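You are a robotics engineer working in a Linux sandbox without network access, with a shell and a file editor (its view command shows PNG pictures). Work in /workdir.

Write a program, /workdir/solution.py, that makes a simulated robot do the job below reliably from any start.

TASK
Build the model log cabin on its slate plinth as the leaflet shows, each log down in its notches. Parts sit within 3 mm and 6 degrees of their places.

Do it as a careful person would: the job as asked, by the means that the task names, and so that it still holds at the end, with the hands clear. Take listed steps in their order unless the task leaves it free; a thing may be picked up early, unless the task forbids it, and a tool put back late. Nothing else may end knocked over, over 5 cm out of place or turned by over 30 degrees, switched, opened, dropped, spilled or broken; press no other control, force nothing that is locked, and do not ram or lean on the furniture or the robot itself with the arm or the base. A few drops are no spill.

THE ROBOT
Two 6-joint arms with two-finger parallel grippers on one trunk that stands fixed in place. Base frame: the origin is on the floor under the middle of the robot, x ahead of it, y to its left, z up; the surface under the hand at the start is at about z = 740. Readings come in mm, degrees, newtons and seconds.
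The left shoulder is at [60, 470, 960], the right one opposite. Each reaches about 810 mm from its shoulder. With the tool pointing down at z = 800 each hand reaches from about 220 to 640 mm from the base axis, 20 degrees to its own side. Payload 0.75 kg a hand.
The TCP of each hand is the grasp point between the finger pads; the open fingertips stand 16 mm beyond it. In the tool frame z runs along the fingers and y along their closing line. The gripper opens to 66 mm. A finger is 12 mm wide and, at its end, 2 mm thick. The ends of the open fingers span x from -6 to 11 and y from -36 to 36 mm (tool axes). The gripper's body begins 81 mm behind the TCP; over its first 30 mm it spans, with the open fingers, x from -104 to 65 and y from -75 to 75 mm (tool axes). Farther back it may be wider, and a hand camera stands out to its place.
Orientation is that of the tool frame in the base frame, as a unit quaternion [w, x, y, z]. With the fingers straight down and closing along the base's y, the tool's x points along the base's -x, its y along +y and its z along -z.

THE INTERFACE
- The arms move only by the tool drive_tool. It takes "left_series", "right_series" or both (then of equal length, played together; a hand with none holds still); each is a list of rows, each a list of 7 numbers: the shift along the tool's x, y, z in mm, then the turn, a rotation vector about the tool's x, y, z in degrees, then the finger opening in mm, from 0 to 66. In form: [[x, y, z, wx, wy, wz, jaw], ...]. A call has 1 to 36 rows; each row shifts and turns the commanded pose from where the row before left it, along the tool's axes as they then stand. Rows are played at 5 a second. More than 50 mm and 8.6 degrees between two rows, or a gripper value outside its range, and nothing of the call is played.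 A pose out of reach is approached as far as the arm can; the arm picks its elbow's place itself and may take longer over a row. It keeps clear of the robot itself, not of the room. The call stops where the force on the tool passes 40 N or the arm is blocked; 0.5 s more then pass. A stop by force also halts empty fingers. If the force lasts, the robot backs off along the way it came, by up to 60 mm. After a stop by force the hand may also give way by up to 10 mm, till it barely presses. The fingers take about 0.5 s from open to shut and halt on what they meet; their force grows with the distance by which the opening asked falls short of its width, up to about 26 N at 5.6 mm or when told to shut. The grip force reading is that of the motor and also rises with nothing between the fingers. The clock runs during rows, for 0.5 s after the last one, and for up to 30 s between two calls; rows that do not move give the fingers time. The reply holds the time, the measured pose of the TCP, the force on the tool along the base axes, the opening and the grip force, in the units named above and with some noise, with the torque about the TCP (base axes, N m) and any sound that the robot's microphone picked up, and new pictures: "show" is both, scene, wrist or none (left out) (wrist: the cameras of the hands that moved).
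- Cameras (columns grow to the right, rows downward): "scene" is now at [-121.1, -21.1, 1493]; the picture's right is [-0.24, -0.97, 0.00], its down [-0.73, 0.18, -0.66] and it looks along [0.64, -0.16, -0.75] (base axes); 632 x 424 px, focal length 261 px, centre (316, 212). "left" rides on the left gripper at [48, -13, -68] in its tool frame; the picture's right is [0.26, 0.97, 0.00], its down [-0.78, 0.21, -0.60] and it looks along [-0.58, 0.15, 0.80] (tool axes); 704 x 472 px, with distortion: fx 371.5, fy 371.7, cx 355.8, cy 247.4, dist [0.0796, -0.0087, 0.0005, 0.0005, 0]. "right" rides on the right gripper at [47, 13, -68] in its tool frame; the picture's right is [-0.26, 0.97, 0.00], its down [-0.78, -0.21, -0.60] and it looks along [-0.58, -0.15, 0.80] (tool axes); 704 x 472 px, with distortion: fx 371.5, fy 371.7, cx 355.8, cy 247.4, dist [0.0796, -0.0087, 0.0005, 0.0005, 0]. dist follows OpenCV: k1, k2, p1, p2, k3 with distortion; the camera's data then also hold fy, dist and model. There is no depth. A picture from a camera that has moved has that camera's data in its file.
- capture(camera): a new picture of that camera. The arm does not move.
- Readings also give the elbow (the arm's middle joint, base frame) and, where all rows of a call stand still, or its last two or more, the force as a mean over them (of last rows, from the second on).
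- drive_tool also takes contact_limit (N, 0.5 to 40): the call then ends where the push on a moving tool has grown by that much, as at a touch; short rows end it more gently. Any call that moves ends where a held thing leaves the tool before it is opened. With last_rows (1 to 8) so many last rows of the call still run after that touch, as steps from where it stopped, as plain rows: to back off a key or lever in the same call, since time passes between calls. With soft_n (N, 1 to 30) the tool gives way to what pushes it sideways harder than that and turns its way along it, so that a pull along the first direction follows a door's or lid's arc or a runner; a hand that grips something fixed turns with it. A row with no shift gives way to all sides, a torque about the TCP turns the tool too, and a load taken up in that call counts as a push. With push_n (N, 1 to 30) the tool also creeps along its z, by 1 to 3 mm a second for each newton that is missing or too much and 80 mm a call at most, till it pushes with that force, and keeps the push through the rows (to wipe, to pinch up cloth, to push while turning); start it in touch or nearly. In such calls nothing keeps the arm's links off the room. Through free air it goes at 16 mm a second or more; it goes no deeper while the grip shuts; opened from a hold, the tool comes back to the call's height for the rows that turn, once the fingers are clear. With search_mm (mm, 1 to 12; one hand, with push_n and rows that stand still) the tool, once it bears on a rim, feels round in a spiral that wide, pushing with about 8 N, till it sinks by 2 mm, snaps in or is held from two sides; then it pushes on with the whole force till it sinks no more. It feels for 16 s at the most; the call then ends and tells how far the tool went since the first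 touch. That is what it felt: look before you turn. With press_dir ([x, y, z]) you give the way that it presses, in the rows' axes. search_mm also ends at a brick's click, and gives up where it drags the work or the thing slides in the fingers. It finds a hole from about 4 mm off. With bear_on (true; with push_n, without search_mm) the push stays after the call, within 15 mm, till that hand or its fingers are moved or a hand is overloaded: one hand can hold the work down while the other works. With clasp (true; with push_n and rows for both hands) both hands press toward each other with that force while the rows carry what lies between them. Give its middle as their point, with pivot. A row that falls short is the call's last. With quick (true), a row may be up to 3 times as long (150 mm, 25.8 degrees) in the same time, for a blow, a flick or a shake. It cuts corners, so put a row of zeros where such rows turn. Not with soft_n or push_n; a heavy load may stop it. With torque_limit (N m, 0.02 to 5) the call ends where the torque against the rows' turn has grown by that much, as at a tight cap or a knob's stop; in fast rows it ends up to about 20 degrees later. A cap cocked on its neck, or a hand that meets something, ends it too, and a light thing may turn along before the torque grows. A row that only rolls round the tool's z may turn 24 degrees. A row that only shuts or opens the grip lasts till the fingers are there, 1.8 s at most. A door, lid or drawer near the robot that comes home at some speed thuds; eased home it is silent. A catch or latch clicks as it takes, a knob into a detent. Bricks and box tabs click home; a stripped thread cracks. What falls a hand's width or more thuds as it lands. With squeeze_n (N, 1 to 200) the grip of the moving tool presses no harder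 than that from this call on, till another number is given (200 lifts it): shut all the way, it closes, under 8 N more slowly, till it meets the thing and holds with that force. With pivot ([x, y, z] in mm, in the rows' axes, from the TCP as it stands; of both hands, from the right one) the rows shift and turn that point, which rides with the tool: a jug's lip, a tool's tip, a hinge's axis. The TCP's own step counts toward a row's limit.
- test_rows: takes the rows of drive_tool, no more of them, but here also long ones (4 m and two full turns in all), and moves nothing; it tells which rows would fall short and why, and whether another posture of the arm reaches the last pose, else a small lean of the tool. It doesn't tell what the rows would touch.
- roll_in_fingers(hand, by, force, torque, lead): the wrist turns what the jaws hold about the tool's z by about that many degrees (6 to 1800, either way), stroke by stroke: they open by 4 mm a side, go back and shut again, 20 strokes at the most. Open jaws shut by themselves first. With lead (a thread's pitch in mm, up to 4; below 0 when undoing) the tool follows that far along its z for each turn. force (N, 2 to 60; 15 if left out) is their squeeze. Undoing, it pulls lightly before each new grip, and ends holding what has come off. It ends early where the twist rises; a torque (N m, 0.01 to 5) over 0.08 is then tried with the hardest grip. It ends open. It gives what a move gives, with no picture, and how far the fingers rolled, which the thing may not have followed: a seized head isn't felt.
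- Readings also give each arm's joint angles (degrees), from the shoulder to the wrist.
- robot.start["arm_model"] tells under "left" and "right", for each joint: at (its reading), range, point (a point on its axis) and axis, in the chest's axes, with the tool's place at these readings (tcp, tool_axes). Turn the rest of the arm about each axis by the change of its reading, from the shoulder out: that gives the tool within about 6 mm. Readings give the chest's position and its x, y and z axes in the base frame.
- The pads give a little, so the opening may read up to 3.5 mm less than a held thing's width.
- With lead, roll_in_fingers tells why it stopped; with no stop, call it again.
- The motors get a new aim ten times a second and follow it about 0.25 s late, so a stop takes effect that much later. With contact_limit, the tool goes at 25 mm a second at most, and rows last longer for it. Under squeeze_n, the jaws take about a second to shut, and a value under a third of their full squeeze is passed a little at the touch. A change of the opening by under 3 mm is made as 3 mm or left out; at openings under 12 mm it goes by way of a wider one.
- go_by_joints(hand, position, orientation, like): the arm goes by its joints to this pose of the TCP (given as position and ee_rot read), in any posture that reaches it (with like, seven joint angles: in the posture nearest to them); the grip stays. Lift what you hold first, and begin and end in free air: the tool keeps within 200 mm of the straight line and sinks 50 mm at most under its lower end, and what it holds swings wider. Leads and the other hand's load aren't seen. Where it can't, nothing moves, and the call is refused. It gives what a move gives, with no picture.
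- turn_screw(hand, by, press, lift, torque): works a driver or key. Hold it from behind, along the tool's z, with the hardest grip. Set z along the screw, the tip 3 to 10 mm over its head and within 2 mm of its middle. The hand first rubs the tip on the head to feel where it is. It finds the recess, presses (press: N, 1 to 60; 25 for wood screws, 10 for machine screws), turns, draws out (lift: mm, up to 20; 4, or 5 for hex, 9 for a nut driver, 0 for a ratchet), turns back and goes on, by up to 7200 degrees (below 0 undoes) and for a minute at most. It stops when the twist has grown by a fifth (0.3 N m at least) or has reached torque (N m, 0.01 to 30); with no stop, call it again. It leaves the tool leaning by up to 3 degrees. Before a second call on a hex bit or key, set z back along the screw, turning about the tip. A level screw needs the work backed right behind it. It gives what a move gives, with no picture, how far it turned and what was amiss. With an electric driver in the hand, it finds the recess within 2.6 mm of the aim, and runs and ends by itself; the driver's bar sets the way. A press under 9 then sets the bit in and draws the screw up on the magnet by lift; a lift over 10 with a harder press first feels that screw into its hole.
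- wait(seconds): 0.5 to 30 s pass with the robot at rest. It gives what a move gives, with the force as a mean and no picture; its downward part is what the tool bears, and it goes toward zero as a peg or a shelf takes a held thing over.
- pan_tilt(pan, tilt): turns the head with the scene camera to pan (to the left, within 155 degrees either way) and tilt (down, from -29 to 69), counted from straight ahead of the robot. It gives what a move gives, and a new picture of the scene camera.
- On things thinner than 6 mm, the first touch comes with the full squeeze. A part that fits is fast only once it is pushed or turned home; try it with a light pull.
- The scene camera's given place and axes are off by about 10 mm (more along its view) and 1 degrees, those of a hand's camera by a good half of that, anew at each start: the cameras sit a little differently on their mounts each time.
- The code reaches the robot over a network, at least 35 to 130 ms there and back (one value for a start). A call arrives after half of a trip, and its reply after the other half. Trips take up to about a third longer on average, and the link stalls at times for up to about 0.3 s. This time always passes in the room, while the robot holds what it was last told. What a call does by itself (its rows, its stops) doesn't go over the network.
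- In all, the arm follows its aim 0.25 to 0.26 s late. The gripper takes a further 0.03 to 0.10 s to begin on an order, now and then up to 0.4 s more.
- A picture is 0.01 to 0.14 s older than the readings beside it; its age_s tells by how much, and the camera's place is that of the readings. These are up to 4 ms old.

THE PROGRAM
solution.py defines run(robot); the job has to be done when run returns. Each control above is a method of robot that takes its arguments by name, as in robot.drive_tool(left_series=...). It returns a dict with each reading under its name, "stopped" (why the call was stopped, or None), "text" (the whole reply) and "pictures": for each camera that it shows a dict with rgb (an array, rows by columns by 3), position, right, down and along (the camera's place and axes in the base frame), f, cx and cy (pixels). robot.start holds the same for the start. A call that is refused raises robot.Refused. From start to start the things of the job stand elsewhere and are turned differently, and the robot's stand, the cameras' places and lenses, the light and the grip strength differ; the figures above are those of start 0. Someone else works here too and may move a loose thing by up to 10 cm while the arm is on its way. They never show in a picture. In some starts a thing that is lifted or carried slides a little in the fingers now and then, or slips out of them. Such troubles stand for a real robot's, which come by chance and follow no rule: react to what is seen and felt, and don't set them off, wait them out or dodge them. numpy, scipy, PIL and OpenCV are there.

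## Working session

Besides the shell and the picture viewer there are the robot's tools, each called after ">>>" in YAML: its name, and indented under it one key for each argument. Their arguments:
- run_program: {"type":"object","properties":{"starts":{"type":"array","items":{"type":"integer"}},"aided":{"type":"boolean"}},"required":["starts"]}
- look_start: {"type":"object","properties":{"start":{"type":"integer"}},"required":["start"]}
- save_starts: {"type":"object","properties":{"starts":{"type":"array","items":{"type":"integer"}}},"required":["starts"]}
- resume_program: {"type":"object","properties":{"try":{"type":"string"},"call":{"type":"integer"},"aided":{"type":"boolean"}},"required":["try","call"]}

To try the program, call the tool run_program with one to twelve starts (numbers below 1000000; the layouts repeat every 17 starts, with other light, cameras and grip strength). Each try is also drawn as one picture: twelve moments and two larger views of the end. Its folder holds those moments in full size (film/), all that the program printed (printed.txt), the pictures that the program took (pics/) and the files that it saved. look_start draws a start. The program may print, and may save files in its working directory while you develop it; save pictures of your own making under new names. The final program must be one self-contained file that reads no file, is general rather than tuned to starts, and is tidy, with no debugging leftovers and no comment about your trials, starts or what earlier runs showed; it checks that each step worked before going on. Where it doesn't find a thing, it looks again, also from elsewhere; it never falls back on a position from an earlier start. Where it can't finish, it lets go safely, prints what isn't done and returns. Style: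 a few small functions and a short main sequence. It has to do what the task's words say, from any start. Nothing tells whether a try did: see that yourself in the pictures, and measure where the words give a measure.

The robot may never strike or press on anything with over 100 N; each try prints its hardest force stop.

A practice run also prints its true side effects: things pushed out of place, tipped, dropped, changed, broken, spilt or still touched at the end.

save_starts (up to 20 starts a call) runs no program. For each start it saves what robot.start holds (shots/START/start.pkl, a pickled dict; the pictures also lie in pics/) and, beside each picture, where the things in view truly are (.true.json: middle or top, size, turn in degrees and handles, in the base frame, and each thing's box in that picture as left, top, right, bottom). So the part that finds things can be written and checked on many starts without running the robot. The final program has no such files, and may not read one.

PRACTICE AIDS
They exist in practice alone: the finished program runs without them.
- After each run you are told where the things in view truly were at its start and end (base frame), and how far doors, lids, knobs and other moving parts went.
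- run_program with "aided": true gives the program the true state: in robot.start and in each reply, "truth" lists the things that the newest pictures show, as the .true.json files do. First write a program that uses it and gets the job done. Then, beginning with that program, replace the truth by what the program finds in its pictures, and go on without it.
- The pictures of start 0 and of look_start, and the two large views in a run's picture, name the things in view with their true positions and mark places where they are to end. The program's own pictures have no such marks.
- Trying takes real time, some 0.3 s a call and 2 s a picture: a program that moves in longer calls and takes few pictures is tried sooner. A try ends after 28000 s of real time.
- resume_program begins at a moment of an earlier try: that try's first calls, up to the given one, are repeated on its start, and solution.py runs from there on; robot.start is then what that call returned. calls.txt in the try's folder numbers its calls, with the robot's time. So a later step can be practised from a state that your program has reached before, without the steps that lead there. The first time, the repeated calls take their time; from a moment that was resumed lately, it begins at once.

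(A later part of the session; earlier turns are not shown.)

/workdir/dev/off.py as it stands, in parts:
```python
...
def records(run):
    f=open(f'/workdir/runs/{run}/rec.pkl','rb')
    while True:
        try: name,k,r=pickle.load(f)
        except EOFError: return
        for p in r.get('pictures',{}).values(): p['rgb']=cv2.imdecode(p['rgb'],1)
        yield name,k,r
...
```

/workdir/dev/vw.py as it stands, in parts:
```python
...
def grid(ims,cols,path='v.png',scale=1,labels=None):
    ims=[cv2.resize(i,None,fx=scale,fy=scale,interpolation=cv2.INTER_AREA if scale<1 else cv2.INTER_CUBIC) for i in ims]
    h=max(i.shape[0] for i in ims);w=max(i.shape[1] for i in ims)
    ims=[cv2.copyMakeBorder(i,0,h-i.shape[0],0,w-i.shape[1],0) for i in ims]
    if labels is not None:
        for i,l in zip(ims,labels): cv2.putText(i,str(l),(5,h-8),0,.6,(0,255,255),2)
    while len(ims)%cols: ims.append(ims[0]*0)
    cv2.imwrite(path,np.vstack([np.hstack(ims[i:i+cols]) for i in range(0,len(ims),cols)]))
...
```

```bash
cd /workdir/runs/016_start0; ls; ls film | head -20; ls pics | wc -l; grep -v "creep\|explain" out.txt | sed -n 115,260p | cut -c1-220
```

```text
bench_123.pkl
bench_182.pkl
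bench_247.pkl
bench_313.pkl
bench_368.pkl
bench_428.pkl
bench_566.pkl
bench_61.pkl
bench_637.pkl
bench_693.pkl
bench_745.pkl
bench_824.pkl
bench_866.pkl
calls.txt
film
film.png
out.txt
pics
printed.txt
rec.pkl
solution.py
00_0s.png
01_45s.png
02_81s.png
03_111s.png
04_191s.png
05_271s.png
06_375s.png
07_517s.png
08_709s.png
09_833s.png
10_978s.png
11_1088s.png
294
  hold 0.49 [ 1.11  0.02 -0.31  0.04  4.87 -0.2 ] vs nominal [-0.42 -0.03  2.03 -0.17  5.1  -0.18] call 414
INSPECT short log 0.78 0.78 [-2.01  2.69  4.9  -5.32  0.18  0.09] apart 11.5 call 427
STEP 6 long log call 428 time 547.0 cpu 80
plan left long log [328.03 119.08 760.09] cost 11.9 grip 115 jaw 36 [-57.41  50.3   78.28   3.01  50.74  40.4 ] [ 0.06 -0.03 -1.  ]
  sides long log 0.743/-0.71 0.796/-1.00 0.777/-0.60 0.660/0.08
  seen [  2.08   1.83  -4.17  -7.25 -43.37   0.01] call 431
plan left long log [429.9  163.43 758.65] cost 12.1 grip 5 jaw 36 [-40.61  53.96  71.08  -0.01  57.2   48.57] [ 0. -0. -1.]
  sides long log 0.792/1.00 0.791/0.62 0.703/-0.05 0.787/-0.71
  seen [ 1.03  0.89  0.    0.   -0.    0.15] call 494
  gap 18.7 19.7
  hold 0.78 [-0.1   0.59 -0.99 -0.16 -1.13  0.19] vs nominal [ 0.18 -0.21 -0.84 -0.01 -0.89  0.18] call 510
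pass cost 17.9 grip 43 [ -47.67   49.63   99.75 -131.01   67.68   68.06] [ 44.78  49.77 107.25 118.52  78.97 -72.42] [310.06  -4.48 890.37]
  hold 0.59 [-0.09  0.06  0.52  0.26 -0.41  0.08] vs nominal [ 0.09 -0.15 -0.32  0.25 -1.29  0.26] call 512
  taker sees 0.55 [ 0.97 -0.94  0.17  0.69  0.57 -0.64] call 515
  gap 19.1 19.7
  hold 0.43 [ 0.4  -0.3   0.22  0.32 -1.85 -0.19] vs nominal [ 0.67  0.35 -0.64  0.65 -1.75 -0.49] call 533
  cabin ['0.79', '0.00', '0.00', '0.00', '0.26', '0.68', '0.66'] [ 0.44 -1.08  0.28  0.25 -0.08  0.25  0.07]
  hold 0.73 [-0.01 -0.05 -0.48 -0.11  0.71  0.24] vs nominal [ 0.66  0.3  -1.13  0.54 -1.04 -0.25] call 537
  target [-0.36  0.51 -0.55 -0.25  0.08 -0.25]
  cabin ['0.77', '0.00', '0.23', '0.00', '0.21', '0.69', '0.74'] [ 0.51 -0.8   0.24  0.16 -0.04  0.21  0.07]
  hold 0.74 [-0.02 -0.02  0.02  0.08  0.05  0.03] vs nominal [ 0.65  0.28 -1.1   0.62 -0.99 -0.22] call 542
  target [-0.37  0.48 -0.4  -0.16  0.04 -0.21]
  SHORT -0.5
  hold 0.77 [ 0.25 -0.24 -0.96 -0.22 -1.3   0.3 ] vs nominal [ 0.9   0.04 -2.06  0.41 -2.29  0.09] call 553
INSPECT long log 0.81 0.81 [ 0.01  0.32  0.21 -0.39  0.04 -0.16] apart 0.7 call 565
STEP 7 long log call 566 time 651.2 cpu 87
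plan right long log [330.11 120.91 755.92] cost 4.2 grip 9 jaw 36 [ 64.81  64.32  56.19   9.73  27.9  -23.77] [ 0.13  0.48 -0.87]
  sides long log 0.762/-1.00 0.760/-0.63 0.692/0.05 0.712/0.71
  seen [-0.08  0.16  1.13  1.83  0.68  0.43] call 569
  gap 19.1 19.7
  hold 0.06 [ 0.4  -0.03 -0.35  0.07  0.    0.  ] vs nominal [ 2.33 -4.85  0.47  0.38 -0.26  0.38] call 595
  cabin ['0.77', '0.00', '0.59', '0.00', '0.01', '0.00', '0.24', '0.50'] [-0.04 -0.45  0.56 -0.06 -0.06  0.01 -0.05]
  hold 0.14 [ 0.69 -0.06  0.13 -0.02  0.24 -0.17] vs nominal [ 3.02 -4.9   0.6   0.36 -0.02  0.2 ] call 599
  target [-0.03  0.53 -0.49  0.06  0.06 -0.01]
  cabin ['0.78', '0.00', '0.52', '0.00', '0.04', '0.00', '0.00', '0.44'] [ 0.06 -0.61  0.61 -0.12  0.07 -0.06 -0.07]
  hold 0.14 [ 2.01  0.    0.03 -0.15  2.8  -0.04] vs nominal [ 5.02 -4.9   0.63  0.22  2.78  0.16] call 604
  target [-0.05  0.76 -0.42  0.12 -0.07  0.06]
  SHORT 1.6
  hold 0.41 [ 4.67  0.45  1.66  0.17 -2.54  0.15] vs nominal [ 9.7  -4.45  2.29  0.38  0.23  0.32] call 624
INSPECT long log 0.40 0.63 [-1.23 -2.78 -0.38 -0.01  2.91  2.54] apart 7.5 call 636
STEP 8 short log call 637 time 725.3 cpu 90
plan right short log [ 336.59 -433.44  758.65] cost 1.3 grip 4 jaw 36 [  6.45  25.32 128.52  -0.62  23.67 -81.66] [-0.  0. -1.]
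  sides short log 0.805/1.00 0.794/0.73 0.663/0.00 0.799/-0.64
  seen [ 0.21 -0.63 -0.   -0.   -0.    0.37] call 640
  gap 18.7 19.7
  hold 0.71 [ 0.3  -0.21  0.13 -0.27 -0.35  0.33] vs nominal [-0.32  0.06 -0.16 -0.12 -0.67  0.06] call 655
  cabin ['0.69', '0.07', '0.19', '0.00', '0.00', '0.00', '0.00', '0.02', '0.29'] [ 2.31 -0.27  0.74  0.16 -0.23 -0.34  0.04]
  hold 0.63 [-0.65 -0.03  0.19 -0.13  0.26 -0.04] vs nominal [-0.97  0.04  0.03 -0.25 -0.41  0.02] call 660
  target [-2.68  0.22 -0.88 -0.16  0.23  0.34]
  cabin ['0.65', '0.00', '0.22', '0.00', '0.00', '0.00', '0.00', '0.05', '0.32'] [ 2.69  0.46  0.15 -0.04 -0.16 -0.02 -0.01]
  hold 0.59 [ 0.03 -0.01 -0.02  0.    0.1  -0.09] vs nominal [-0.94  0.03  0.01 -0.25 -0.31 -0.07] call 667
  target [-2.96 -0.38 -0.29  0.04  0.16  0.02]
  SHORT 3.7
  hold 0.42 [ 0.77  0.01 -0.25  0.11  4.29 -0.09] vs nominal [-0.17  0.04 -0.24 -0.14  3.98 -0.15] call 679
INSPECT short log 0.77 0.76 [-1.94 -1.1   0.01 -0.38  0.71 -0.54] apart 2.9 call 692
STEP 9 short log call 693 time 790.3 cpu 93
plan right short log [ 284.27 -431.78  758.65] cost 1.7 grip 4 jaw 36 [  8.47  20.03 139.15  -0.6   18.33 -80.02] [-0. -0. -1.]
  sides short log 0.806/1.00 0.795/0.73 0.666/-0.01 0.801/-0.64
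  seen [ 0.74 -0.18 -0.    0.   -0.   -0.06] call 696
  gap 18.7 19.7
  hold 0.75 [-0.54  0.21  0.37 -0.29 -0.2  -0.02] vs nominal [-0.15 -0.14 -0.07  0.01 -0.14  0.1 ] call 710
  cabin ['0.66', '0.36', '0.00', '0.00', '0.00', '0.00', '0.77', '0.00', '0.36', '0.24'] [-0.89 -1.7   0.84  0.23  0.09  0.56  0.09]
  hold 0.60 [ 0.19  0.02 -0.18  0.11  0.21 -0.09] vs nominal [ 0.03 -0.12 -0.24  0.13  0.07  0.  ] call 715
  target [ 0.99  0.8  -0.74 -0.23 -0.09 -0.56]
  cabin ['0.67', '0.39', '0.00', '0.00', '0.00', '0.00', '0.34', '0.00', '0.31', '0.00'] [-1.21 -1.24  1.75  0.11  0.06  0.53  0.01]
  hold 0.59 [ 0.03  0.04 -0.21  0.09  0.05 -0.09] vs nominal [ 0.07 -0.09 -0.45  0.22  0.12 -0.09] call 720
  target [ 1.21  0.63 -1.69 -0.11 -0.06 -0.53]
  SHORT 4.9
  hold 0.60 [-0.1  -0.01 -0.11  0.39  0.83  0.04] vs nominal [-0.03 -0.1  -0.56  0.61  0.95 -0.05] call 732
INSPECT short log 0.77 0.76 [-1.62  3.19  4.5  -0.37 -0.18 -0.55] apart 6.3 call 744
STEP 10 long log call 745 time 851.0 cpu 95
plan left long log [482.35 164.   758.65] cost 12.1 grip 5 jaw 36 [-36.9   61.23  56.41  -0.07  64.57  52.18] [ 0.  0. -1.]
  sides long log 0.787/1.00 0.786/0.63 0.710/-0.05 0.782/-0.71
  seen [ 1.68  1.4  -0.   -0.    0.   -0.2 ] call 748
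  gap 18.7 19.7
  hold 0.75 [ 0.01  0.04 -0.15 -0.05 -1.02 -0.33] vs nominal [-0.32 -0.07 -3.31  0.2  -1.26  0.06] call 769
pass cost 17.2 grip 47 [ -33.67   65.68   90.79 -122.97   97.08  126.94] [ 47.25  47.73  74.8   78.93  38.03 110.27] [369.84  69.9  869.41]
  hold 0.53 [ 0.   -0.12 -0.1   0.48  0.45 -0.13] vs nominal [-0.32 -0.19 -3.41  0.68 -0.81 -0.08] call 771
  taker sees 0.74 [ 1.52 -0.08  0.82  0.66  0.07 -0.23] call 774
  gap 19.1 19.7
  hold 0.67 [-0.51 -0.03  0.02  0.06 -0.84  0.01] vs nominal [-1.26 -0.02 -0.19  0.08 -1.14 -0.33] call 791
  cabin ['0.69', '0.00', '0.00', '0.00', '0.00', '0.01', '0.00', '0.00', '0.19', '0.38', '0.33'] [ 0.92 -1.17  0.26  0.01  0.1   0.13  0.  ]
  hold 0.66 [-0.06 -0.08 -0.1   0.24 -0.15 -0.03] vs nominal [-1.32 -0.11 -0.29  0.32 -1.29 -0.37] call 796
  target [-0.53  1.14 -0.28 -0.01 -0.1  -0.13]
  cabin ['0.48', '0.00', '0.00', '0.00', '0.00', '0.00', '0.00', '0.00', '0.13', '0.67', '0.45'] [ 1.38 -0.85  0.37 -0.02  0.13  0.35  0.01]
  hold 0.57 [-0.03 -0.1   0.31  0.17 -0.02  0.  ] vs nominal [-1.35 -0.21  0.02  0.49 -1.31 -0.37] call 801
  target [-0.56  0.86 -0.32  0.02 -0.13 -0.35]
  SHORT -1.5
  hold 0.45 [-0.14 -0.18 -0.61  0.25 -0.95  0.17] vs nominal [-1.5  -0.39 -0.59  0.75 -2.26 -0.2 ] call 812
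INSPECT long log 0.79 0.77 [ 0.05 -1.17  0.31 -0.24  0.37 -0.25] apart 1.6 call 823
STEP 11 long log call 824 time 949.4 cpu 98
plan left long log [534.02 164.5  758.65] cost 12.5 grip 45 jaw 36 [-30.65  65.93  46.89  -0.13  69.36  58.45] [ 0. -0. -1.]
  sides long log 0.004/1.00 0.003/0.71 0.004/0.00 0.003/-0.71
TROUBLE the long log is not where it was call 827
survey plinth 0.77 | short log 0.70 | short log 0.63 | long log 0.61 | long log 0.31 | short log 0.73 | short log 0.72 | long log 0.74 | long log 0.76 | short log 0.77 | short log 0.79 | long log 0.69 | leaflet 0.80 | ro
  sides leaflet 0.843/1.00
  sides roof 0.781/1.00
  sides chimney 0.774/1.00
  sides door 0.731/1.00
  sides flagpole 0.756/1.00
  sides gable 0.757/1.00
  sides long log 0.768/1.00 0.766/0.71 0.685/-0.00 0.705/-0.71
  sides gable 0.753/1.00
  sides long log 0.753/1.00 0.665/0.71 0.698/-0.00 0.677/-0.71
STEP 11 long log call 866 time 1030.6 cpu 112
plan left long log [508.57 174.01 758.65] cost 12.1 grip 45 jaw 36 [-30.87  59.44  60.34  -0.39  61.92  59.27] [ 0. -0. -1.]
  sides long log 0.787/1.00 0.788/0.71 0.604/0.00 0.761/-0.71
  seen [ 0.27 -2.77  0.   -0.    0.    0.06] call 869
  gap 19.1 19.7
  hold 0.74 [-0.32  0.11 -1.03 -0.22 -1.13 -0.18] vs nominal [-0.31  0.72 -1.84 -0.29 -1.28 -0.45] call 885
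pass cost 14.4 grip 6 [ -41.71   59.28   94.48 -127.54   81.39  101.31] [ 39.31  46.77  90.43 100.24  56.55 -76.65] [340.98  13.55 871.97]
  hold 0.38 [-0.    0.03  0.04  0.41 -0.38 -0.07] vs nominal [-0.32  0.76 -1.79  0.12 -1.65 -0.53] call 887
  taker sees 0.52 [-3.32  1.07 -4.12  1.01  1.47  0.78] call 890
  gap 19.1 19.7
TROUBLE no clear way for the left arm call 905
```

```bash
cd /workdir/dev; cat off.py vw.py fake.py; ls ../runs/016*; 
```

```text
import sys,pickle,json,types,time;sys.path.insert(0,'/workdir')
import solution as S
from solution import *
from vw import grid
S.P=print
def records(run):
    f=open(f'/workdir/runs/{run}/rec.pkl','rb')
    while True:
        try: name,k,r=pickle.load(f)
        except EOFError: return
        for p in r.get('pictures',{}).values(): p['rgb']=cv2.imdecode(p['rgb'],1)
        yield name,k,r
def truth(n):
    return [({'cabin plinth':PLINTH,'long log':LONG,'short log':SHORT,'gable':GABLE}[x['name']],np.array(x['centre']),x['yaw']) for x in json.load(open(f'/workdir/shots/{n%17}/pics/000_scene.true.json'))['things']]
def draw(v,things,k=1):
    im=cv2.resize(np.clip(v.rgb[:,:,::-1]*1.15,0,255).astype(np.uint8),None,fx=k,fy=k,interpolation=cv2.INTER_CUBIC);sc=v.scene(things)
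    for t in sc:
        p,o,a,b=v.outline(t,sc)
        for uv,m,m2 in zip(v.pixels(p),a,b): cv2.circle(im,tuple(np.round(((uv+.5)*k-.5)*8).astype(int).tolist()),6,(0,255,0) if m!=m2 else (255,128,0),-1,cv2.LINE_AA,3)
    return im
def pics(run):
    return {i:r['pictures'][k['camera']] for i,(n,k,r) in enumerate(records(run)) if n=='capture'}
import pickle,cv2,numpy as np,sys
def grid(ims,cols,path='v.png',scale=1,labels=None):
    ims=[cv2.resize(i,None,fx=scale,fy=scale,interpolation=cv2.INTER_AREA if scale<1 else cv2.INTER_CUBIC) for i in ims]
    h=max(i.shape[0] for i in ims);w=max(i.shape[1] for i in ims)
    ims=[cv2.copyMakeBorder(i,0,h-i.shape[0],0,w-i.shape[1],0) for i in ims]
    if labels is not None:
        for i,l in zip(ims,labels): cv2.putText(i,str(l),(5,h-8),0,.6,(0,255,255),2)
    while len(ims)%cols: ims.append(ims[0]*0)
    cv2.imwrite(path,np.vstack([np.hstack(ims[i:i+cols]) for i in range(0,len(ims),cols)]))
if __name__=='__main__':
    L=pickle.load(open(sys.argv[1],'rb'));idx=eval(sys.argv[2])
    grid([L[i][2]['pictures'][L[i][0]]['rgb'][:,:,::-1].copy() for i in idx],int(sys.argv[3]),scale=float(sys.argv[4]),labels=idx)
import sys,pickle,json,os;sys.path.insert(0,'/workdir')
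import solution as S,numpy as np
class Fake:
    Refused=KeyError
    def __init__(s,n):
        s.start=pickle.load(open(f'/workdir/shots/{n}/start.pkl','rb'));s.start['truth']=json.load(open(f'/workdir/shots/{n}/pics/000_scene.true.json'))['things']
        s.r=dict(s.start);s.T={h:S.pose(s.r[h+'_position'],S.Rotation.from_quat(np.roll(s.r[h+'_ee_rot'],-1)).as_matrix()) for h in('left','right')}
    def drive_tool(s,**k):
        for h in s.T:
            for row in k.get(h+'_series',[]):
                assert np.linalg.norm(row[:3])<=50 and np.linalg.norm(row[3:6])<=8.6,row
                s.T[h]=s.T[h]@S.pose(row[:3],S.rot(row[3:6]));s.r[h+'_finger_gap']=row[6]
            s.r[h+'_position']=s.T[h][:3,3];s.r[h+'_ee_rot']=np.roll(S.Rotation.from_matrix(s.T[h][:3,:3]).as_quat(),1)
        return dict(s.r)
    def capture(s,camera): return dict(s.r)
if __name__=='__main__':
    os.chdir('/tmp');S.run(Fake(int(sys.argv[1])));print(open('out.txt').read())
bench_123.pkl
bench_182.pkl
bench_247.pkl
bench_313.pkl
bench_368.pkl
bench_428.pkl
bench_566.pkl
bench_61.pkl
bench_637.pkl
bench_693.pkl
bench_745.pkl
bench_824.pkl
bench_866.pkl
calls.txt
film
film.png
out.txt
pics
printed.txt
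rec.pkl
solution.py
```

View /workdir/runs/016_start0/film.png

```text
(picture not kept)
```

```bash
cd /workdir/runs/016_start0; awk '/STEP 5 /,/STEP 6 /' out.txt | cut -c1-200; awk '/STEP 8 /,/STEP 10 /' out.txt | cut -c1-200
```

```text
STEP 5 short log call 368 time 482.1 cpu 77
plan right short log [ 544.51 -441.34  758.65] cost 1.1 grip 5 jaw 36 [  2.67  50.28  78.32  -0.64  48.91 -85.76] [-0. -0. -1.]
  sides short log 0.798/1.00 0.800/0.65 0.651/-0.00 0.792/-0.71
  seen [-0.27 -2.05  0.   -0.    0.   -0.04] call 371
    creep 10.6 -> 21.6 owed 2.0 [ 0.25 -1.84  0.    0.11 -0.09 -0.1 ]
    creep 10.0 -> 12.2 owed 2.6 [ 1.3  -0.92  0.    0.11 -0.09 -0.09]
    creep 10.0 -> 3.1 owed 3.5 [ 0.74  0.29 -0.    0.11 -0.08 -0.08]
    creep 3.1 -> -0.8 owed 2.7 [ 1.06  0.3  -0.    0.12 -0.08 -0.07]
    creep 6.7 -> 14.2 owed 1.7 [ 0.99  0.42 -0.    0.12 -0.08 -0.07]
    creep 5.0 -> 6.9 owed 0.0 [ 1.36  0.41 -0.    0.04 -0.32 -0.06]
    creep 3.0 -> 5.1 owed 1.2 [ 0.35  0.28 -0.    0.14  0.4  -0.21]
    creep 3.0 -> 1.0 owed 0.1 [ 1.11  0.16 -0.    0.06  0.16 -0.05]
    creep 1.0 -> -0.3 owed 0.0 [ 1.    0.05 -0.   -0.02  0.24 -0.05]
    creep 0.0 -> -0.3 owed 0.0 [ 1.    0.05 -0.   -0.02  0.24 -0.05]
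  gap 18.7 19.7
    creep 3.5 -> 3.3 owed 1.8 [0.08 0.03 0.   0.09 0.08 0.  ]
    creep 3.3 -> 1.1 owed 2.9 [ 1.12  0.3   0.    0.07 -0.24 -0.  ]
    creep 8.0 -> 3.3 owed 1.3 [ 1.73  0.39  0.    0.15 -0.49 -0.01]
    creep 3.3 -> 0.2 owed 1.5 [ 1.94 -0.03  0.    0.14 -0.65 -0.02]
    creep 26.0 -> 10.7 owed 0.5 [ 0.13  0.19  0.    0.13 -0.16  0.04]
    creep 10.7 -> -0.1 owed 0.4 [-1.12  0.05  0.    0.12 -0.17  0.1 ]
  hold 0.70 [-1.    0.91  1.93 -0.06 -0.86 -0.04] vs nominal [-0.86 -0.21  1.24 -0.22 -0.74  0.01] call 389
    creep 6.0 -> 8.4 owed 0.2 [-0.12  1.49  0.    0.04  0.02  0.36]
    creep 6.0 -> 2.1 owed 0.0 [-0.24  0.95  0.    0.05  0.14  0.37]
    creep 2.1 -> 0.3 owed 0.3 [ 1.44 -0.46  0.   -0.41 -0.23  0.25]
    creep 0.3 -> -1.4 owed 0.0 [ 1.87 -0.22  0.   -0.28 -0.34  0.26]
    creep 0.0 -> -2.8 owed 0.0 [ 1.02 -0.2   0.   -0.29 -0.11  0.15]
  cabin ['0.72', '0.42', '0.36', '0.00', '0.70', '0.11'] [ 0.44  0.37  0.63 -0.04  0.04  0.04  0.15]
  hold 0.63 [-0.4   0.18  0.93  0.04  0.94 -0.03] vs nominal [-1.26 -0.03  2.17 -0.19  0.2  -0.02] call 396
  target [-0.37 -0.33 -0.6   0.04 -0.04 -0.04]
    creep 3.4 -> 8.3 owed 1.9 [-1.42 -0.15  0.    0.09 -0.61 -0.15]
    creep 3.0 -> 5.2 owed 1.9 [-1.33  0.24  0.   -0.03 -0.5  -0.14]
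    creep 3.0 -> 2.6 owed 2.2 [-0.61  0.09  0.    0.09 -0.6  -0.14]
    creep 2.6 -> -1.6 owed 0.6 [ 0.97  0.64  0.    0.23 -0.94 -0.14]
  cabin ['0.79', '0.36', '0.32', '0.00', '0.72', '0.00'] [ 0.58  0.27  0.69 -0.04  0.08  0.11  0.09]
  hold 0.59 [-0.28 -0.01  0.18 -0.03  0.03  0.04] vs nominal [-1.54 -0.05  2.34 -0.21  0.23  0.02] call 401
  target [-0.46 -0.29 -0.63  0.04 -0.08 -0.11]
    creep 1.5 -> 1.8 owed 1.0 [-0.02 -0.19  0.   -0.04 -0.92 -0.17]
    creep 1.5 -> 0.8 owed 1.5 [-0.35 -0.27  0.   -0.04 -0.8  -0.05]
    creep 0.8 -> -1.1 owed 0.4 [ 0.78  0.23  0.   -0.03 -0.91  0.07]
    creep 0.0 -> -3.7 owed 0.0 [ 0.8   0.47  0.   -0.03 -0.56  0.42]
    creep 0.0 -> -3.7 owed 0.0 [ 0.8   0.47  0.   -0.03 -0.56  0.42]
    creep 0.0 -> -3.4 owed 0.3 [ 0.14  0.19  0.   -0.04 -0.33  0.31]
    creep 1.5 -> 1.3 owed 1.2 [ 1.39  0.53  0.    0.08 -0.56 -0.04]
    creep 1.3 -> 1.4 owed 2.6 [ 0.73  0.64  0.    0.07 -0.33 -0.15]
    creep 1.4 -> 0.9 owed 3.5 [ 0.64  0.54  0.    0.07 -0.33 -0.15]
    creep 0.9 -> -0.4 owed 3.1 [-0.79 -0.34  0.    0.07 -0.21 -0.15]
    creep 2.3 -> 6.5 owed 2.3 [-1.28 -0.78  0.   -0.05 -0.22 -0.26]
    creep 2.3 -> 6.4 owed 4.5 [-3.11 -2.13  0.   -0.42  0.34 -0.15]
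  SHORT 4.4
  hold 0.49 [ 1.11  0.02 -0.31  0.04  4.87 -0.2 ] vs nominal [-0.42 -0.03  2.03 -0.17  5.1  -0.18] call 414
    creep 3.5 -> 3.9 owed 2.4 [ 1.25  1.1   0.01  0.25 -0.33  0.23]
    creep 3.5 -> 1.5 owed 3.5 [ 1.43  1.6   0.02  0.36 -0.32  0.22]
    creep 1.5 -> 1.5 owed 5.0 [ 2.69  2.73  0.03  0.61 -0.66  0.22]
    creep 1.5 -> -0.8 owed 4.2 [ 0.32  0.43  0.   -0.    0.12  0.22]
    creep 8.0 -> 0.2 owed 0.0 [ 0.45  0.53  0.01 -0.13  0.1  -0.13]
    creep 21.0 -> 7.4 owed 2.2 [ 1.48  1.07  0.02  0.1  -0.01 -0.15]
    creep 7.4 -> 0.5 owed 2.7 [ 0.32 -0.11  0.    0.09 -0.01 -0.17]
INSPECT short log 0.78 0.78 [-2.01  2.69  4.9  -5.32  0.18  0.09] apart 11.5 call 427
STEP 6 long log call 428 time 547.0 cpu 80
STEP 8 short log call 637 time 725.3 cpu 90
plan right short log [ 336.59 -433.44  758.65] cost 1.3 grip 4 jaw 36 [  6.45  25.32 128.52  -0.62  23.67 -81.66] [-0.  0. -1.]
  sides short log 0.805/1.00 0.794/0.73 0.663/0.00 0.799/-0.64
  seen [ 0.21 -0.63 -0.   -0.   -0.    0.37] call 640
    creep 13.8 -> 25.6 owed 0.0 [-0.35 -0.97  0.    0.03 -0.17  0.12]
    creep 10.0 -> 15.8 owed 0.1 [ 0.61 -0.99  0.    0.05 -0.33 -0.03]
    creep 10.0 -> 5.8 owed 0.2 [ 0.95 -0.89  0.    0.08 -0.32 -0.01]
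    creep 5.8 -> 0.2 owed 0.4 [ 0.68 -0.74  0.    0.09 -0.32 -0.01]
    creep 7.1 -> 13.5 owed 0.4 [-0.19 -0.78  0.    0.1  -0.32  0.  ]
    creep 4.7 -> 8.5 owed 0.1 [-0.18 -0.73  0.    0.11 -0.32 -0.15]
    creep 3.0 -> 5.8 owed 0.4 [ 0.13 -0.45  0.    0.21 -0.24  0.01]
    creep 3.0 -> 2.0 owed 0.0 [ 0.67  0.44 -0.    0.21 -0.4   0.02]
    creep 2.0 -> -0.2 owed 0.0 [ 0.27  0.51 -0.    0.13 -0.32  0.02]
  gap 18.7 19.7
    creep 3.5 -> -0.6 owed 0.0 [-0.56  0.78  0.    0.08  0.24  0.08]
    creep 8.0 -> 1.6 owed 1.1 [-0.19  0.8   0.    0.05  0.24 -0.09]
    creep 26.0 -> 13.6 owed 2.0 [ 4.72  1.15  0.    0.07 -0.34  0.2 ]
    creep 13.6 -> -1.2 owed 0.9 [-3.54 -0.15  0.    0.05  0.15  0.09]
  hold 0.71 [ 0.3  -0.21  0.13 -0.27 -0.35  0.33] vs nominal [-0.32  0.06 -0.16 -0.12 -0.67  0.06] call 655
    creep 6.0 -> 9.6 owed 1.0 [ 0.49 -0.83  0.   -0.04  0.01 -0.  ]
    creep 6.0 -> 4.3 owed 1.7 [ 0.12 -1.17  0.    0.09 -0.1   0.01]
    creep 4.3 -> -0.9 owed 0.9 [ 1.14 -0.68  0.   -0.02 -0.1   0.13]
  cabin ['0.69', '0.07', '0.19', '0.00', '0.00', '0.00', '0.00', '0.02', '0.29'] [ 2.31 -0.27  0.74  0.16 -0.23 -0.34  0.04]
  hold 0.63 [-0.65 -0.03  0.19 -0.13  0.26 -0.04] vs nominal [-0.97  0.04  0.03 -0.25 -0.41  0.02] call 660
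  target [-2.68  0.22 -0.88 -0.16  0.23  0.34]
    creep 4.5 -> 9.0 owed 0.6 [-1.46  1.11  0.    0.07 -0.24  0.33]
    creep 3.1 -> 5.3 owed 0.1 [-1.57  1.15  0.    0.07 -0.12  0.22]
    creep 3.0 -> 2.2 owed 0.0 [-1.48  1.15  0.   -0.05 -0.02  0.11]
    creep 2.2 -> -1.1 owed 0.0 [-0.67  1.38  0.   -0.05 -0.01  0.11]
    creep 0.0 -> -2.0 owed 0.0 [ 1.65  1.35  0.   -0.02 -0.71 -0.12]
    creep 0.0 -> -1.8 owed 0.2 [ 0.49  0.94  0.   -0.16 -0.37 -0.12]
  cabin ['0.65', '0.00', '0.22', '0.00', '0.00', '0.00', '0.00', '0.05', '0.32'] [ 2.69  0.46  0.15 -0.04 -0.16 -0.02 -0.01]
  hold 0.59 [ 0.03 -0.01 -0.02  0.    0.1  -0.09] vs nominal [-0.94  0.03  0.01 -0.25 -0.31 -0.07] call 667
  target [-2.96 -0.38 -0.29  0.04  0.16  0.02]
    creep 1.5 -> 0.8 owed 0.7 [-0.58 -0.13  0.    0.05 -0.42 -0.53]
    creep 0.8 -> 0.8 owed 1.5 [-0.58 -0.13  0.    0.05 -0.42 -0.53]
    creep 0.8 -> -0.1 owed 1.4 [-0.25 -0.05  0.    0.07 -0.53  0.04]
    creep 1.7 -> 4.2 owed 1.0 [-0.79 -0.33  0.    0.06 -0.3   0.05]
    creep 1.5 -> 3.0 owed 1.3 [-1.2  -0.38  0.   -0.18 -0.2   0.05]
    creep 1.5 -> 1.6 owed 1.4 [-0.46 -0.98  0.   -0.16 -0.42  0.16]
    creep 1.5 -> 1.4 owed 2.7 [-0.46 -1.21  0.   -0.28 -0.43  0.16]
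    creep 1.4 -> -0.4 owed 2.3 [-0.37 -1.29  0.   -0.28 -0.31  0.28]
    creep 2.3 -> 6.1 owed 1.9 [-1.21 -1.17  0.   -0.29 -0.08  0.05]
    creep 2.1 -> 5.9 owed 3.8 [-1.53 -1.16  0.   -0.3   0.03  0.05]
    creep 2.1 -> 5.7 owed 5.6 [-1.53 -1.16  0.   -0.3   0.03  0.05]
  SHORT 3.7
  hold 0.42 [ 0.77  0.01 -0.25  0.11  4.29 -0.09] vs nominal [-0.17  0.04 -0.24 -0.14  3.98 -0.15] call 679
    creep 3.5 -> 5.4 owed 3.9 [ 3.04  1.85 -0.01  0.37 -0.79 -0.35]
    creep 3.5 -> 5.5 owed 7.5 [ 2.73  2.28 -0.01  0.49 -0.78 -0.35]
    creep 3.5 -> 3.1 owed 8.6 [ 0.14  0.82  0.    0.24 -0.22  0.11]
    creep 8.0 -> 5.6 owed 1.4 [ 0.26  0.86 -0.    0.24 -0.22  0.1 ]
    creep 5.6 -> -0.0 owed 1.4 [-0.33  0.42  0.    0.23 -0.22  0.09]
    creep 21.0 -> 5.8 owed 0.8 [-0.18  0.57  0.    0.21 -0.23  0.06]
    creep 5.8 -> -0.0 owed 0.8 [-0.67  0.32  0.    0.21 -0.23  0.05]
INSPECT short log 0.77 0.76 [-1.94 -1.1   0.01 -0.38  0.71 -0.54] apart 2.9 call 692
STEP 9 short log call 693 time 790.3 cpu 93
plan right short log [ 284.27 -431.78  758.65] cost 1.7 grip 4 jaw 36 [  8.47  20.03 139.15  -0.6   18.33 -80.02] [-0. -0. -1.]
  sides short log 0.806/1.00 0.795/0.73 0.666/-0.01 0.801/-0.64
  seen [ 0.74 -0.18 -0.    0.   -0.   -0.06] call 696
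    creep 13.3 -> 22.0 owed 0.0 [ 1.35 -0.23  0.    0.06 -0.73 -0.26]
    creep 10.0 -> 11.9 owed 0.0 [ 0.43 -0.36  0.    0.19 -0.81  0.25]
    creep 10.0 -> 2.1 owed 0.2 [-0.14 -0.29  0.    0.13 -0.72  0.42]
    creep 7.7 -> 14.6 owed 0.2 [ 0.01  0.52 -0.    0.33 -0.39 -0.05]
    creep 5.1 -> 8.5 owed 0.0 [-0.16  0.51 -0.    0.36 -0.39  0.12]
    creep 3.0 -> 6.2 owed 0.7 [ 0.93  0.64  0.    0.37 -0.39 -0.04]
    creep 3.0 -> 3.1 owed 0.6 [ 1.27  0.76  0.    0.37 -0.55 -0.03]
    creep 3.0 -> 0.2 owed 0.7 [-0.17 -0.34  0.    0.03 -0.22 -0.12]
  gap 18.7 19.7
    creep 3.5 -> 0.5 owed 0.0 [ 0.07 -0.38  0.   -0.1   0.08 -0.01]
    creep 8.0 -> 0.9 owed 0.0 [ 1.4  -0.22  0.    0.05 -0.25  0.06]
    creep 26.0 -> 10.9 owed 0.0 [-3.65  0.19  0.    0.16  0.55 -0.13]
    creep 10.9 -> 0.0 owed 0.0 [ 0.38 -0.83  0.   -0.31  0.14  0.01]
  hold 0.75 [-0.54  0.21  0.37 -0.29 -0.2  -0.02] vs nominal [-0.15 -0.14 -0.07  0.01 -0.14  0.1 ] call 710
    creep 6.0 -> 6.7 owed 0.0 [-0.23  0.89  0.    0.19 -0.22 -0.03]
    creep 6.0 -> 2.2 owed 1.5 [-1.28  0.28  0.   -0.05  0.11  0.09]
    creep 2.2 -> -0.3 owed 1.3 [-0.25  0.99  0.   -0.04 -0.    0.09]
  cabin ['0.66', '0.36', '0.00', '0.00', '0.00', '0.00', '0.77', '0.00', '0.36', '0.24'] [-0.89 -1.7   0.84  0.23  0.09  0.56  0.09]
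  hold 0.60 [ 0.19  0.02 -0.18  0.11  0.21 -0.09] vs nominal [ 0.03 -0.12 -0.24  0.13  0.07  0.  ] call 715
  target [ 0.99  0.8  -0.74 -0.23 -0.09 -0.56]
    creep 4.8 -> 7.9 owed 0.0 [ 1.97  1.05  0.   -0.01 -0.51 -0.56]
    creep 3.0 -> 4.7 owed 0.0 [ 1.24  0.24  0.   -0.12 -0.28 -0.09]
    creep 3.0 -> 1.7 owed 0.0 [ 1.38  0.18  0.    0.   -0.5  -0.2 ]
    creep 1.7 -> 0.4 owed 0.4 [-0.49 -0.55  0.   -0.24 -0.05 -0.09]
  cabin ['0.67', '0.39', '0.00', '0.00', '0.00', '0.00', '0.34', '0.00', '0.31', '0.00'] [-1.21 -1.24  1.75  0.11  0.06  0.53  0.01]
  hold 0.59 [ 0.03  0.04 -0.21  0.09  0.05 -0.09] vs nominal [ 0.07 -0.09 -0.45  0.22  0.12 -0.09] call 720
  target [ 1.21  0.63 -1.69 -0.11 -0.06 -0.53]
    creep 1.9 -> 3.4 owed 0.0 [ 0.37 -0.43  0.   -0.02 -0.06 -0.14]
    creep 1.5 -> 3.0 owed 1.2 [ 0.04 -0.72  0.   -0.03  0.06 -0.13]
    creep 1.5 -> 0.9 owed 0.5 [ 0.57  0.09  0.    0.1  -0.05  0.21]
    creep 0.9 -> 0.9 owed 1.4 [ 0.47 -0.01  0.    0.1  -0.05  0.21]
    creep 0.9 -> -0.3 owed 1.0 [ 0.47  0.32  0.    0.22 -0.04  0.22]
    creep 1.6 -> 4.1 owed 1.1 [-0.34 -1.03  0.   -0.14  0.05 -0.02]
    creep 1.5 -> 3.0 owed 1.5 [-0.07 -0.61  0.   -0.14  0.17 -0.01]
    creep 1.5 -> 1.1 owed 1.0 [ 0.18 -0.07  0.    0.1  -0.05 -0.01]
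    creep 1.1 -> 0.6 owed 1.7 [ 0.06 -0.18  0.   -0.02  0.06 -0.01]
    creep 2.7 -> 7.4 owed 2.4 [-0.46 -0.9   0.   -0.14  0.17 -0.01]
    creep 2.6 -> 6.9 owed 4.6 [-1.02 -1.41  0.   -0.39  0.5  -0.12]
  SHORT 4.9
  hold 0.60 [-0.1  -0.01 -0.11  0.39  0.83  0.04] vs nominal [-0.03 -0.1  -0.56  0.61  0.95 -0.05] call 732
    creep 3.5 -> 5.1 owed 3.6 [ 1.07  0.8   0.01  0.13 -0.34 -0.  ]
    creep 3.5 -> 2.0 owed 4.0 [ 1.04  0.83  0.01  0.36 -0.44 -0.01]
    creep 2.0 -> -0.4 owed 3.6 [ 0.11 -0.02  0.    0.24 -0.45  0.1 ]
    creep 8.0 -> 0.5 owed 0.0 [ 0.03 -0.69  0.    0.12 -0.58 -0.03]
    creep 21.0 -> 6.1 owed 0.6 [-0.06 -0.21 -0.    0.11 -0.59  0.06]
    creep 6.1 -> -0.4 owed 0.2 [-1.05 -1.04 -0.01  0.11 -0.59  0.05]
INSPECT short log 0.77 0.76 [-1.62  3.19  4.5  -0.37 -0.18 -0.55] apart 6.3 call 744
STEP 10 long log call 745 time 851.0 cpu 95
```

```bash
cd /workdir/dev; cat > t20.py <<'EOF'
import sys;sys.path.insert(0,'/workdir/dev')
from off import *
run=sys.argv[1]; idx=eval(sys.argv[2]); cols=int(sys.argv[3]); sc=float(sys.argv[4])
ims={}
for i,(n,k,r) in enumerate(records(run)):
    if i in idx and r.get('pictures'):
        p=r['pictures'][k['camera']] if n=='capture' else list(r['pictures'].values())[0]
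        ims[i]=p['rgb'][:,:,::-1].copy()
        if len(sys.argv)>5: print(i,[(t['name'][:5],t['centre'],t['yaw']) for t in r.get('truth',[])])
    if i>max(idx): break
grid([ims[i] for i in idx if i in ims],cols,scale=sc,labels=[i for i in idx if i in ims])
EOF
python t20.py 016_start0 "[431,569,595,604,624,636]" 3 .9 1; python - <<'EOF'
import sys;sys.path.insert(0,'/workdir/dev')
from off import *
for i,(n,k,r) in enumerate(records('016_start0')):
    if i==0: print([(t['name'][:5],t['centre'],t['yaw']) for t in r.get('truth',[])]); print(r['truth'][0])
    break
EOF
```

```text
431 [('cabin', [436.0, -211.0, 757.0], -85.0), ('short', [278.0, -443.0, 759.0], -92.0), ('long ', [488.0, -205.0, 777.0], -85.0), ('short', [330.0, -445.0, 759.0], -92.0), ('long ', [324.0, 110.0, 759.0], 80.0), ('short', [443.0, -152.0, 767.0], -175.0), ('long ', [406.0, -213.0, 779.0], -83.0), ('short', [453.0, -267.0, 767.0], -175.0), ('long ', [426.0, 151.0, 759.0], -89.0), ('short', [455.0, -267.0, 789.0], -176.0), ('long ', [478.0, 151.0, 759.0], -89.0), ('short', [445.0, -150.0, 792.0], -174.0), ('long ', [530.0, 152.0, 759.0], -89.0), ('gable', [271.0, -597.0, 772.0], -92.0), ('gable', [323.0, -599.0, 772.0], -92.0), ('long ', [476.0, 32.0, 759.0], -177.0)]
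569 [('cabin', [436.0, -211.0, 757.0], -85.0), ('short', [278.0, -443.0, 759.0], -92.0), ('long ', [488.0, -205.0, 777.0], -85.0), ('short', [330.0, -445.0, 759.0], -92.0), ('long ', [324.0, 110.0, 759.0], 80.0), ('short', [443.0, -152.0, 767.0], -175.0), ('long ', [408.0, -212.0, 777.0], -85.0), ('short', [453.0, -267.0, 767.0], -175.0), ('long ', [488.0, -206.0, 797.0], 95.0), ('short', [454.0, -267.0, 787.0], -176.0), ('long ', [478.0, 151.0, 759.0], -89.0), ('short', [443.0, -151.0, 787.0], -175.0), ('long ', [530.0, 152.0, 759.0], -89.0), ('gable', [271.0, -597.0, 772.0], -92.0), ('gable', [323.0, -599.0, 772.0], -92.0), ('long ', [476.0, 32.0, 759.0], -177.0)]
595 [('cabin', [436.0, -211.0, 757.0], -85.0), ('short', [278.0, -443.0, 759.0], -92.0), ('long ', [488.0, -205.0, 777.0], -85.0), ('short', [330.0, -445.0, 759.0], -92.0), ('long ', [322.0, 112.0, 796.0], 80.0), ('short', [443.0, -152.0, 767.0], -175.0), ('long ', [408.0, -212.0, 777.0], -85.0), ('short', [453.0, -267.0, 767.0], -175.0), ('long ', [488.0, -206.0, 797.0], 95.0), ('short', [454.0, -267.0, 787.0], -176.0), ('long ', [479.0, 152.0, 759.0], -90.0), ('short', [443.0, -151.0, 787.0], -175.0), ('long ', [531.0, 152.0, 759.0], -90.0), ('gable', [271.0, -597.0, 772.0], -92.0), ('gable', [323.0, -599.0, 772.0], -92.0), ('long ', [477.0, 32.0, 759.0], -177.0)]
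604 [('cabin', [436.0, -211.0, 757.0], -85.0), ('short', [278.0, -443.0, 759.0], -92.0), ('long ', [488.0, -205.0, 777.0], -85.0), ('short', [330.0, -445.0, 759.0], -92.0), ('long ', [403.0, -212.0, 801.0], 95.0), ('short', [443.0, -152.0, 767.0], -175.0), ('long ', [408.0, -212.0, 777.0], -85.0), ('short', [453.0, -267.0, 767.0], -175.0), ('long ', [488.0, -206.0, 797.0], 95.0), ('short', [454.0, -267.0, 787.0], -176.0), ('long ', [479.0, 151.0, 759.0], -90.0), ('short', [443.0, -151.0, 787.0], -175.0), ('long ', [531.0, 152.0, 759.0], -90.0), ('gable', [271.0, -597.0, 772.0], -92.0), ('gable', [323.0, -599.0, 772.0], -92.0), ('long ', [477.0, 32.0, 759.0], -177.0)]
624 [('cabin', [436.0, -211.0, 757.0], -85.0), ('short', [278.0, -443.0, 759.0], -92.0), ('long ', [488.0, -204.0, 778.0], -85.0), ('short', [330.0, -445.0, 759.0], -92.0), ('long ', [404.0, -209.0, 801.0], 96.0), ('short', [443.0, -151.0, 767.0], -175.0), ('long ', [409.0, -212.0, 777.0], -85.0), ('short', [453.0, -267.0, 767.0], -175.0), ('long ', [487.0, -204.0, 799.0], 95.0), ('short', [454.0, -265.0, 788.0], -175.0), ('long ', [479.0, 151.0, 759.0], -90.0), ('short', [443.0, -149.0, 788.0], -175.0), ('long ', [531.0, 152.0, 759.0], -90.0), ('gable', [271.0, -597.0, 772.0], -92.0), ('gable', [323.0, -599.0, 772.0], -92.0), ('long ', [477.0, 32.0, 759.0], -177.0)]
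636 [('cabin', [436.0, -211.0, 757.0], -85.0), ('short', [278.0, -443.0, 759.0], -92.0), ('long ', [486.0, -205.0, 777.0], -85.0), ('short', [330.0, -445.0, 759.0], -92.0), ('long ', [400.0, -212.0, 799.0], 95.0), ('short', [441.0, -152.0, 767.0], -174.0), ('long ', [406.0, -213.0, 777.0], -85.0), ('short', [452.0, -267.0, 767.0], -174.0), ('long ', [485.0, -204.0, 797.0], 96.0), ('short', [451.0, -266.0, 787.0], -175.0), ('long ', [479.0, 151.0, 759.0], -90.0), ('short', [440.0, -150.0, 787.0], -174.0), ('long ', [531.0, 152.0, 759.0], -90.0), ('gable', [271.0, -597.0, 772.0], -92.0), ('gable', [323.0, -599.0, 772.0], -92.0), ('long ', [477.0, 32.0, 759.0], -177.0)]
[('cabin', [436.0, -211.0, 757.0], -85.0), ('short', [278.0, -443.0, 759.0], -92.0), ('long ', [269.0, 149.0, 759.0], -89.0), ('short', [330.0, -445.0, 759.0], -92.0), ('long ', [323.0, 109.0, 759.0], 80.0), ('short', [382.0, -447.0, 759.0], -92.0), ('long ', [373.0, 150.0, 759.0], -89.0), ('short', [433.0, -450.0, 759.0], -92.0), ('long ', [425.0, 150.0, 759.0], -89.0), ('short', [485.0, -452.0, 759.0], -92.0), ('long ', [477.0, 151.0, 759.0], -89.0), ('short', [537.0, -454.0, 759.0], -92.0), ('long ', [529.0, 151.0, 759.0], -89.0), ('gable', [271.0, -597.0, 772.0], -92.0), ('gable', [323.0, -599.0, 772.0], -92.0), ('long ', [475.0, 32.0, 759.0], -177.0)]
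{'name': 'cabin plinth', 'centre': [436.0, -211.0, 757.0], 'size': [240.0, 190.0, 35.0], 'yaw': -85.0, 'tilt': 0, 'foot_top_z': [740.0, 775.0]}
```

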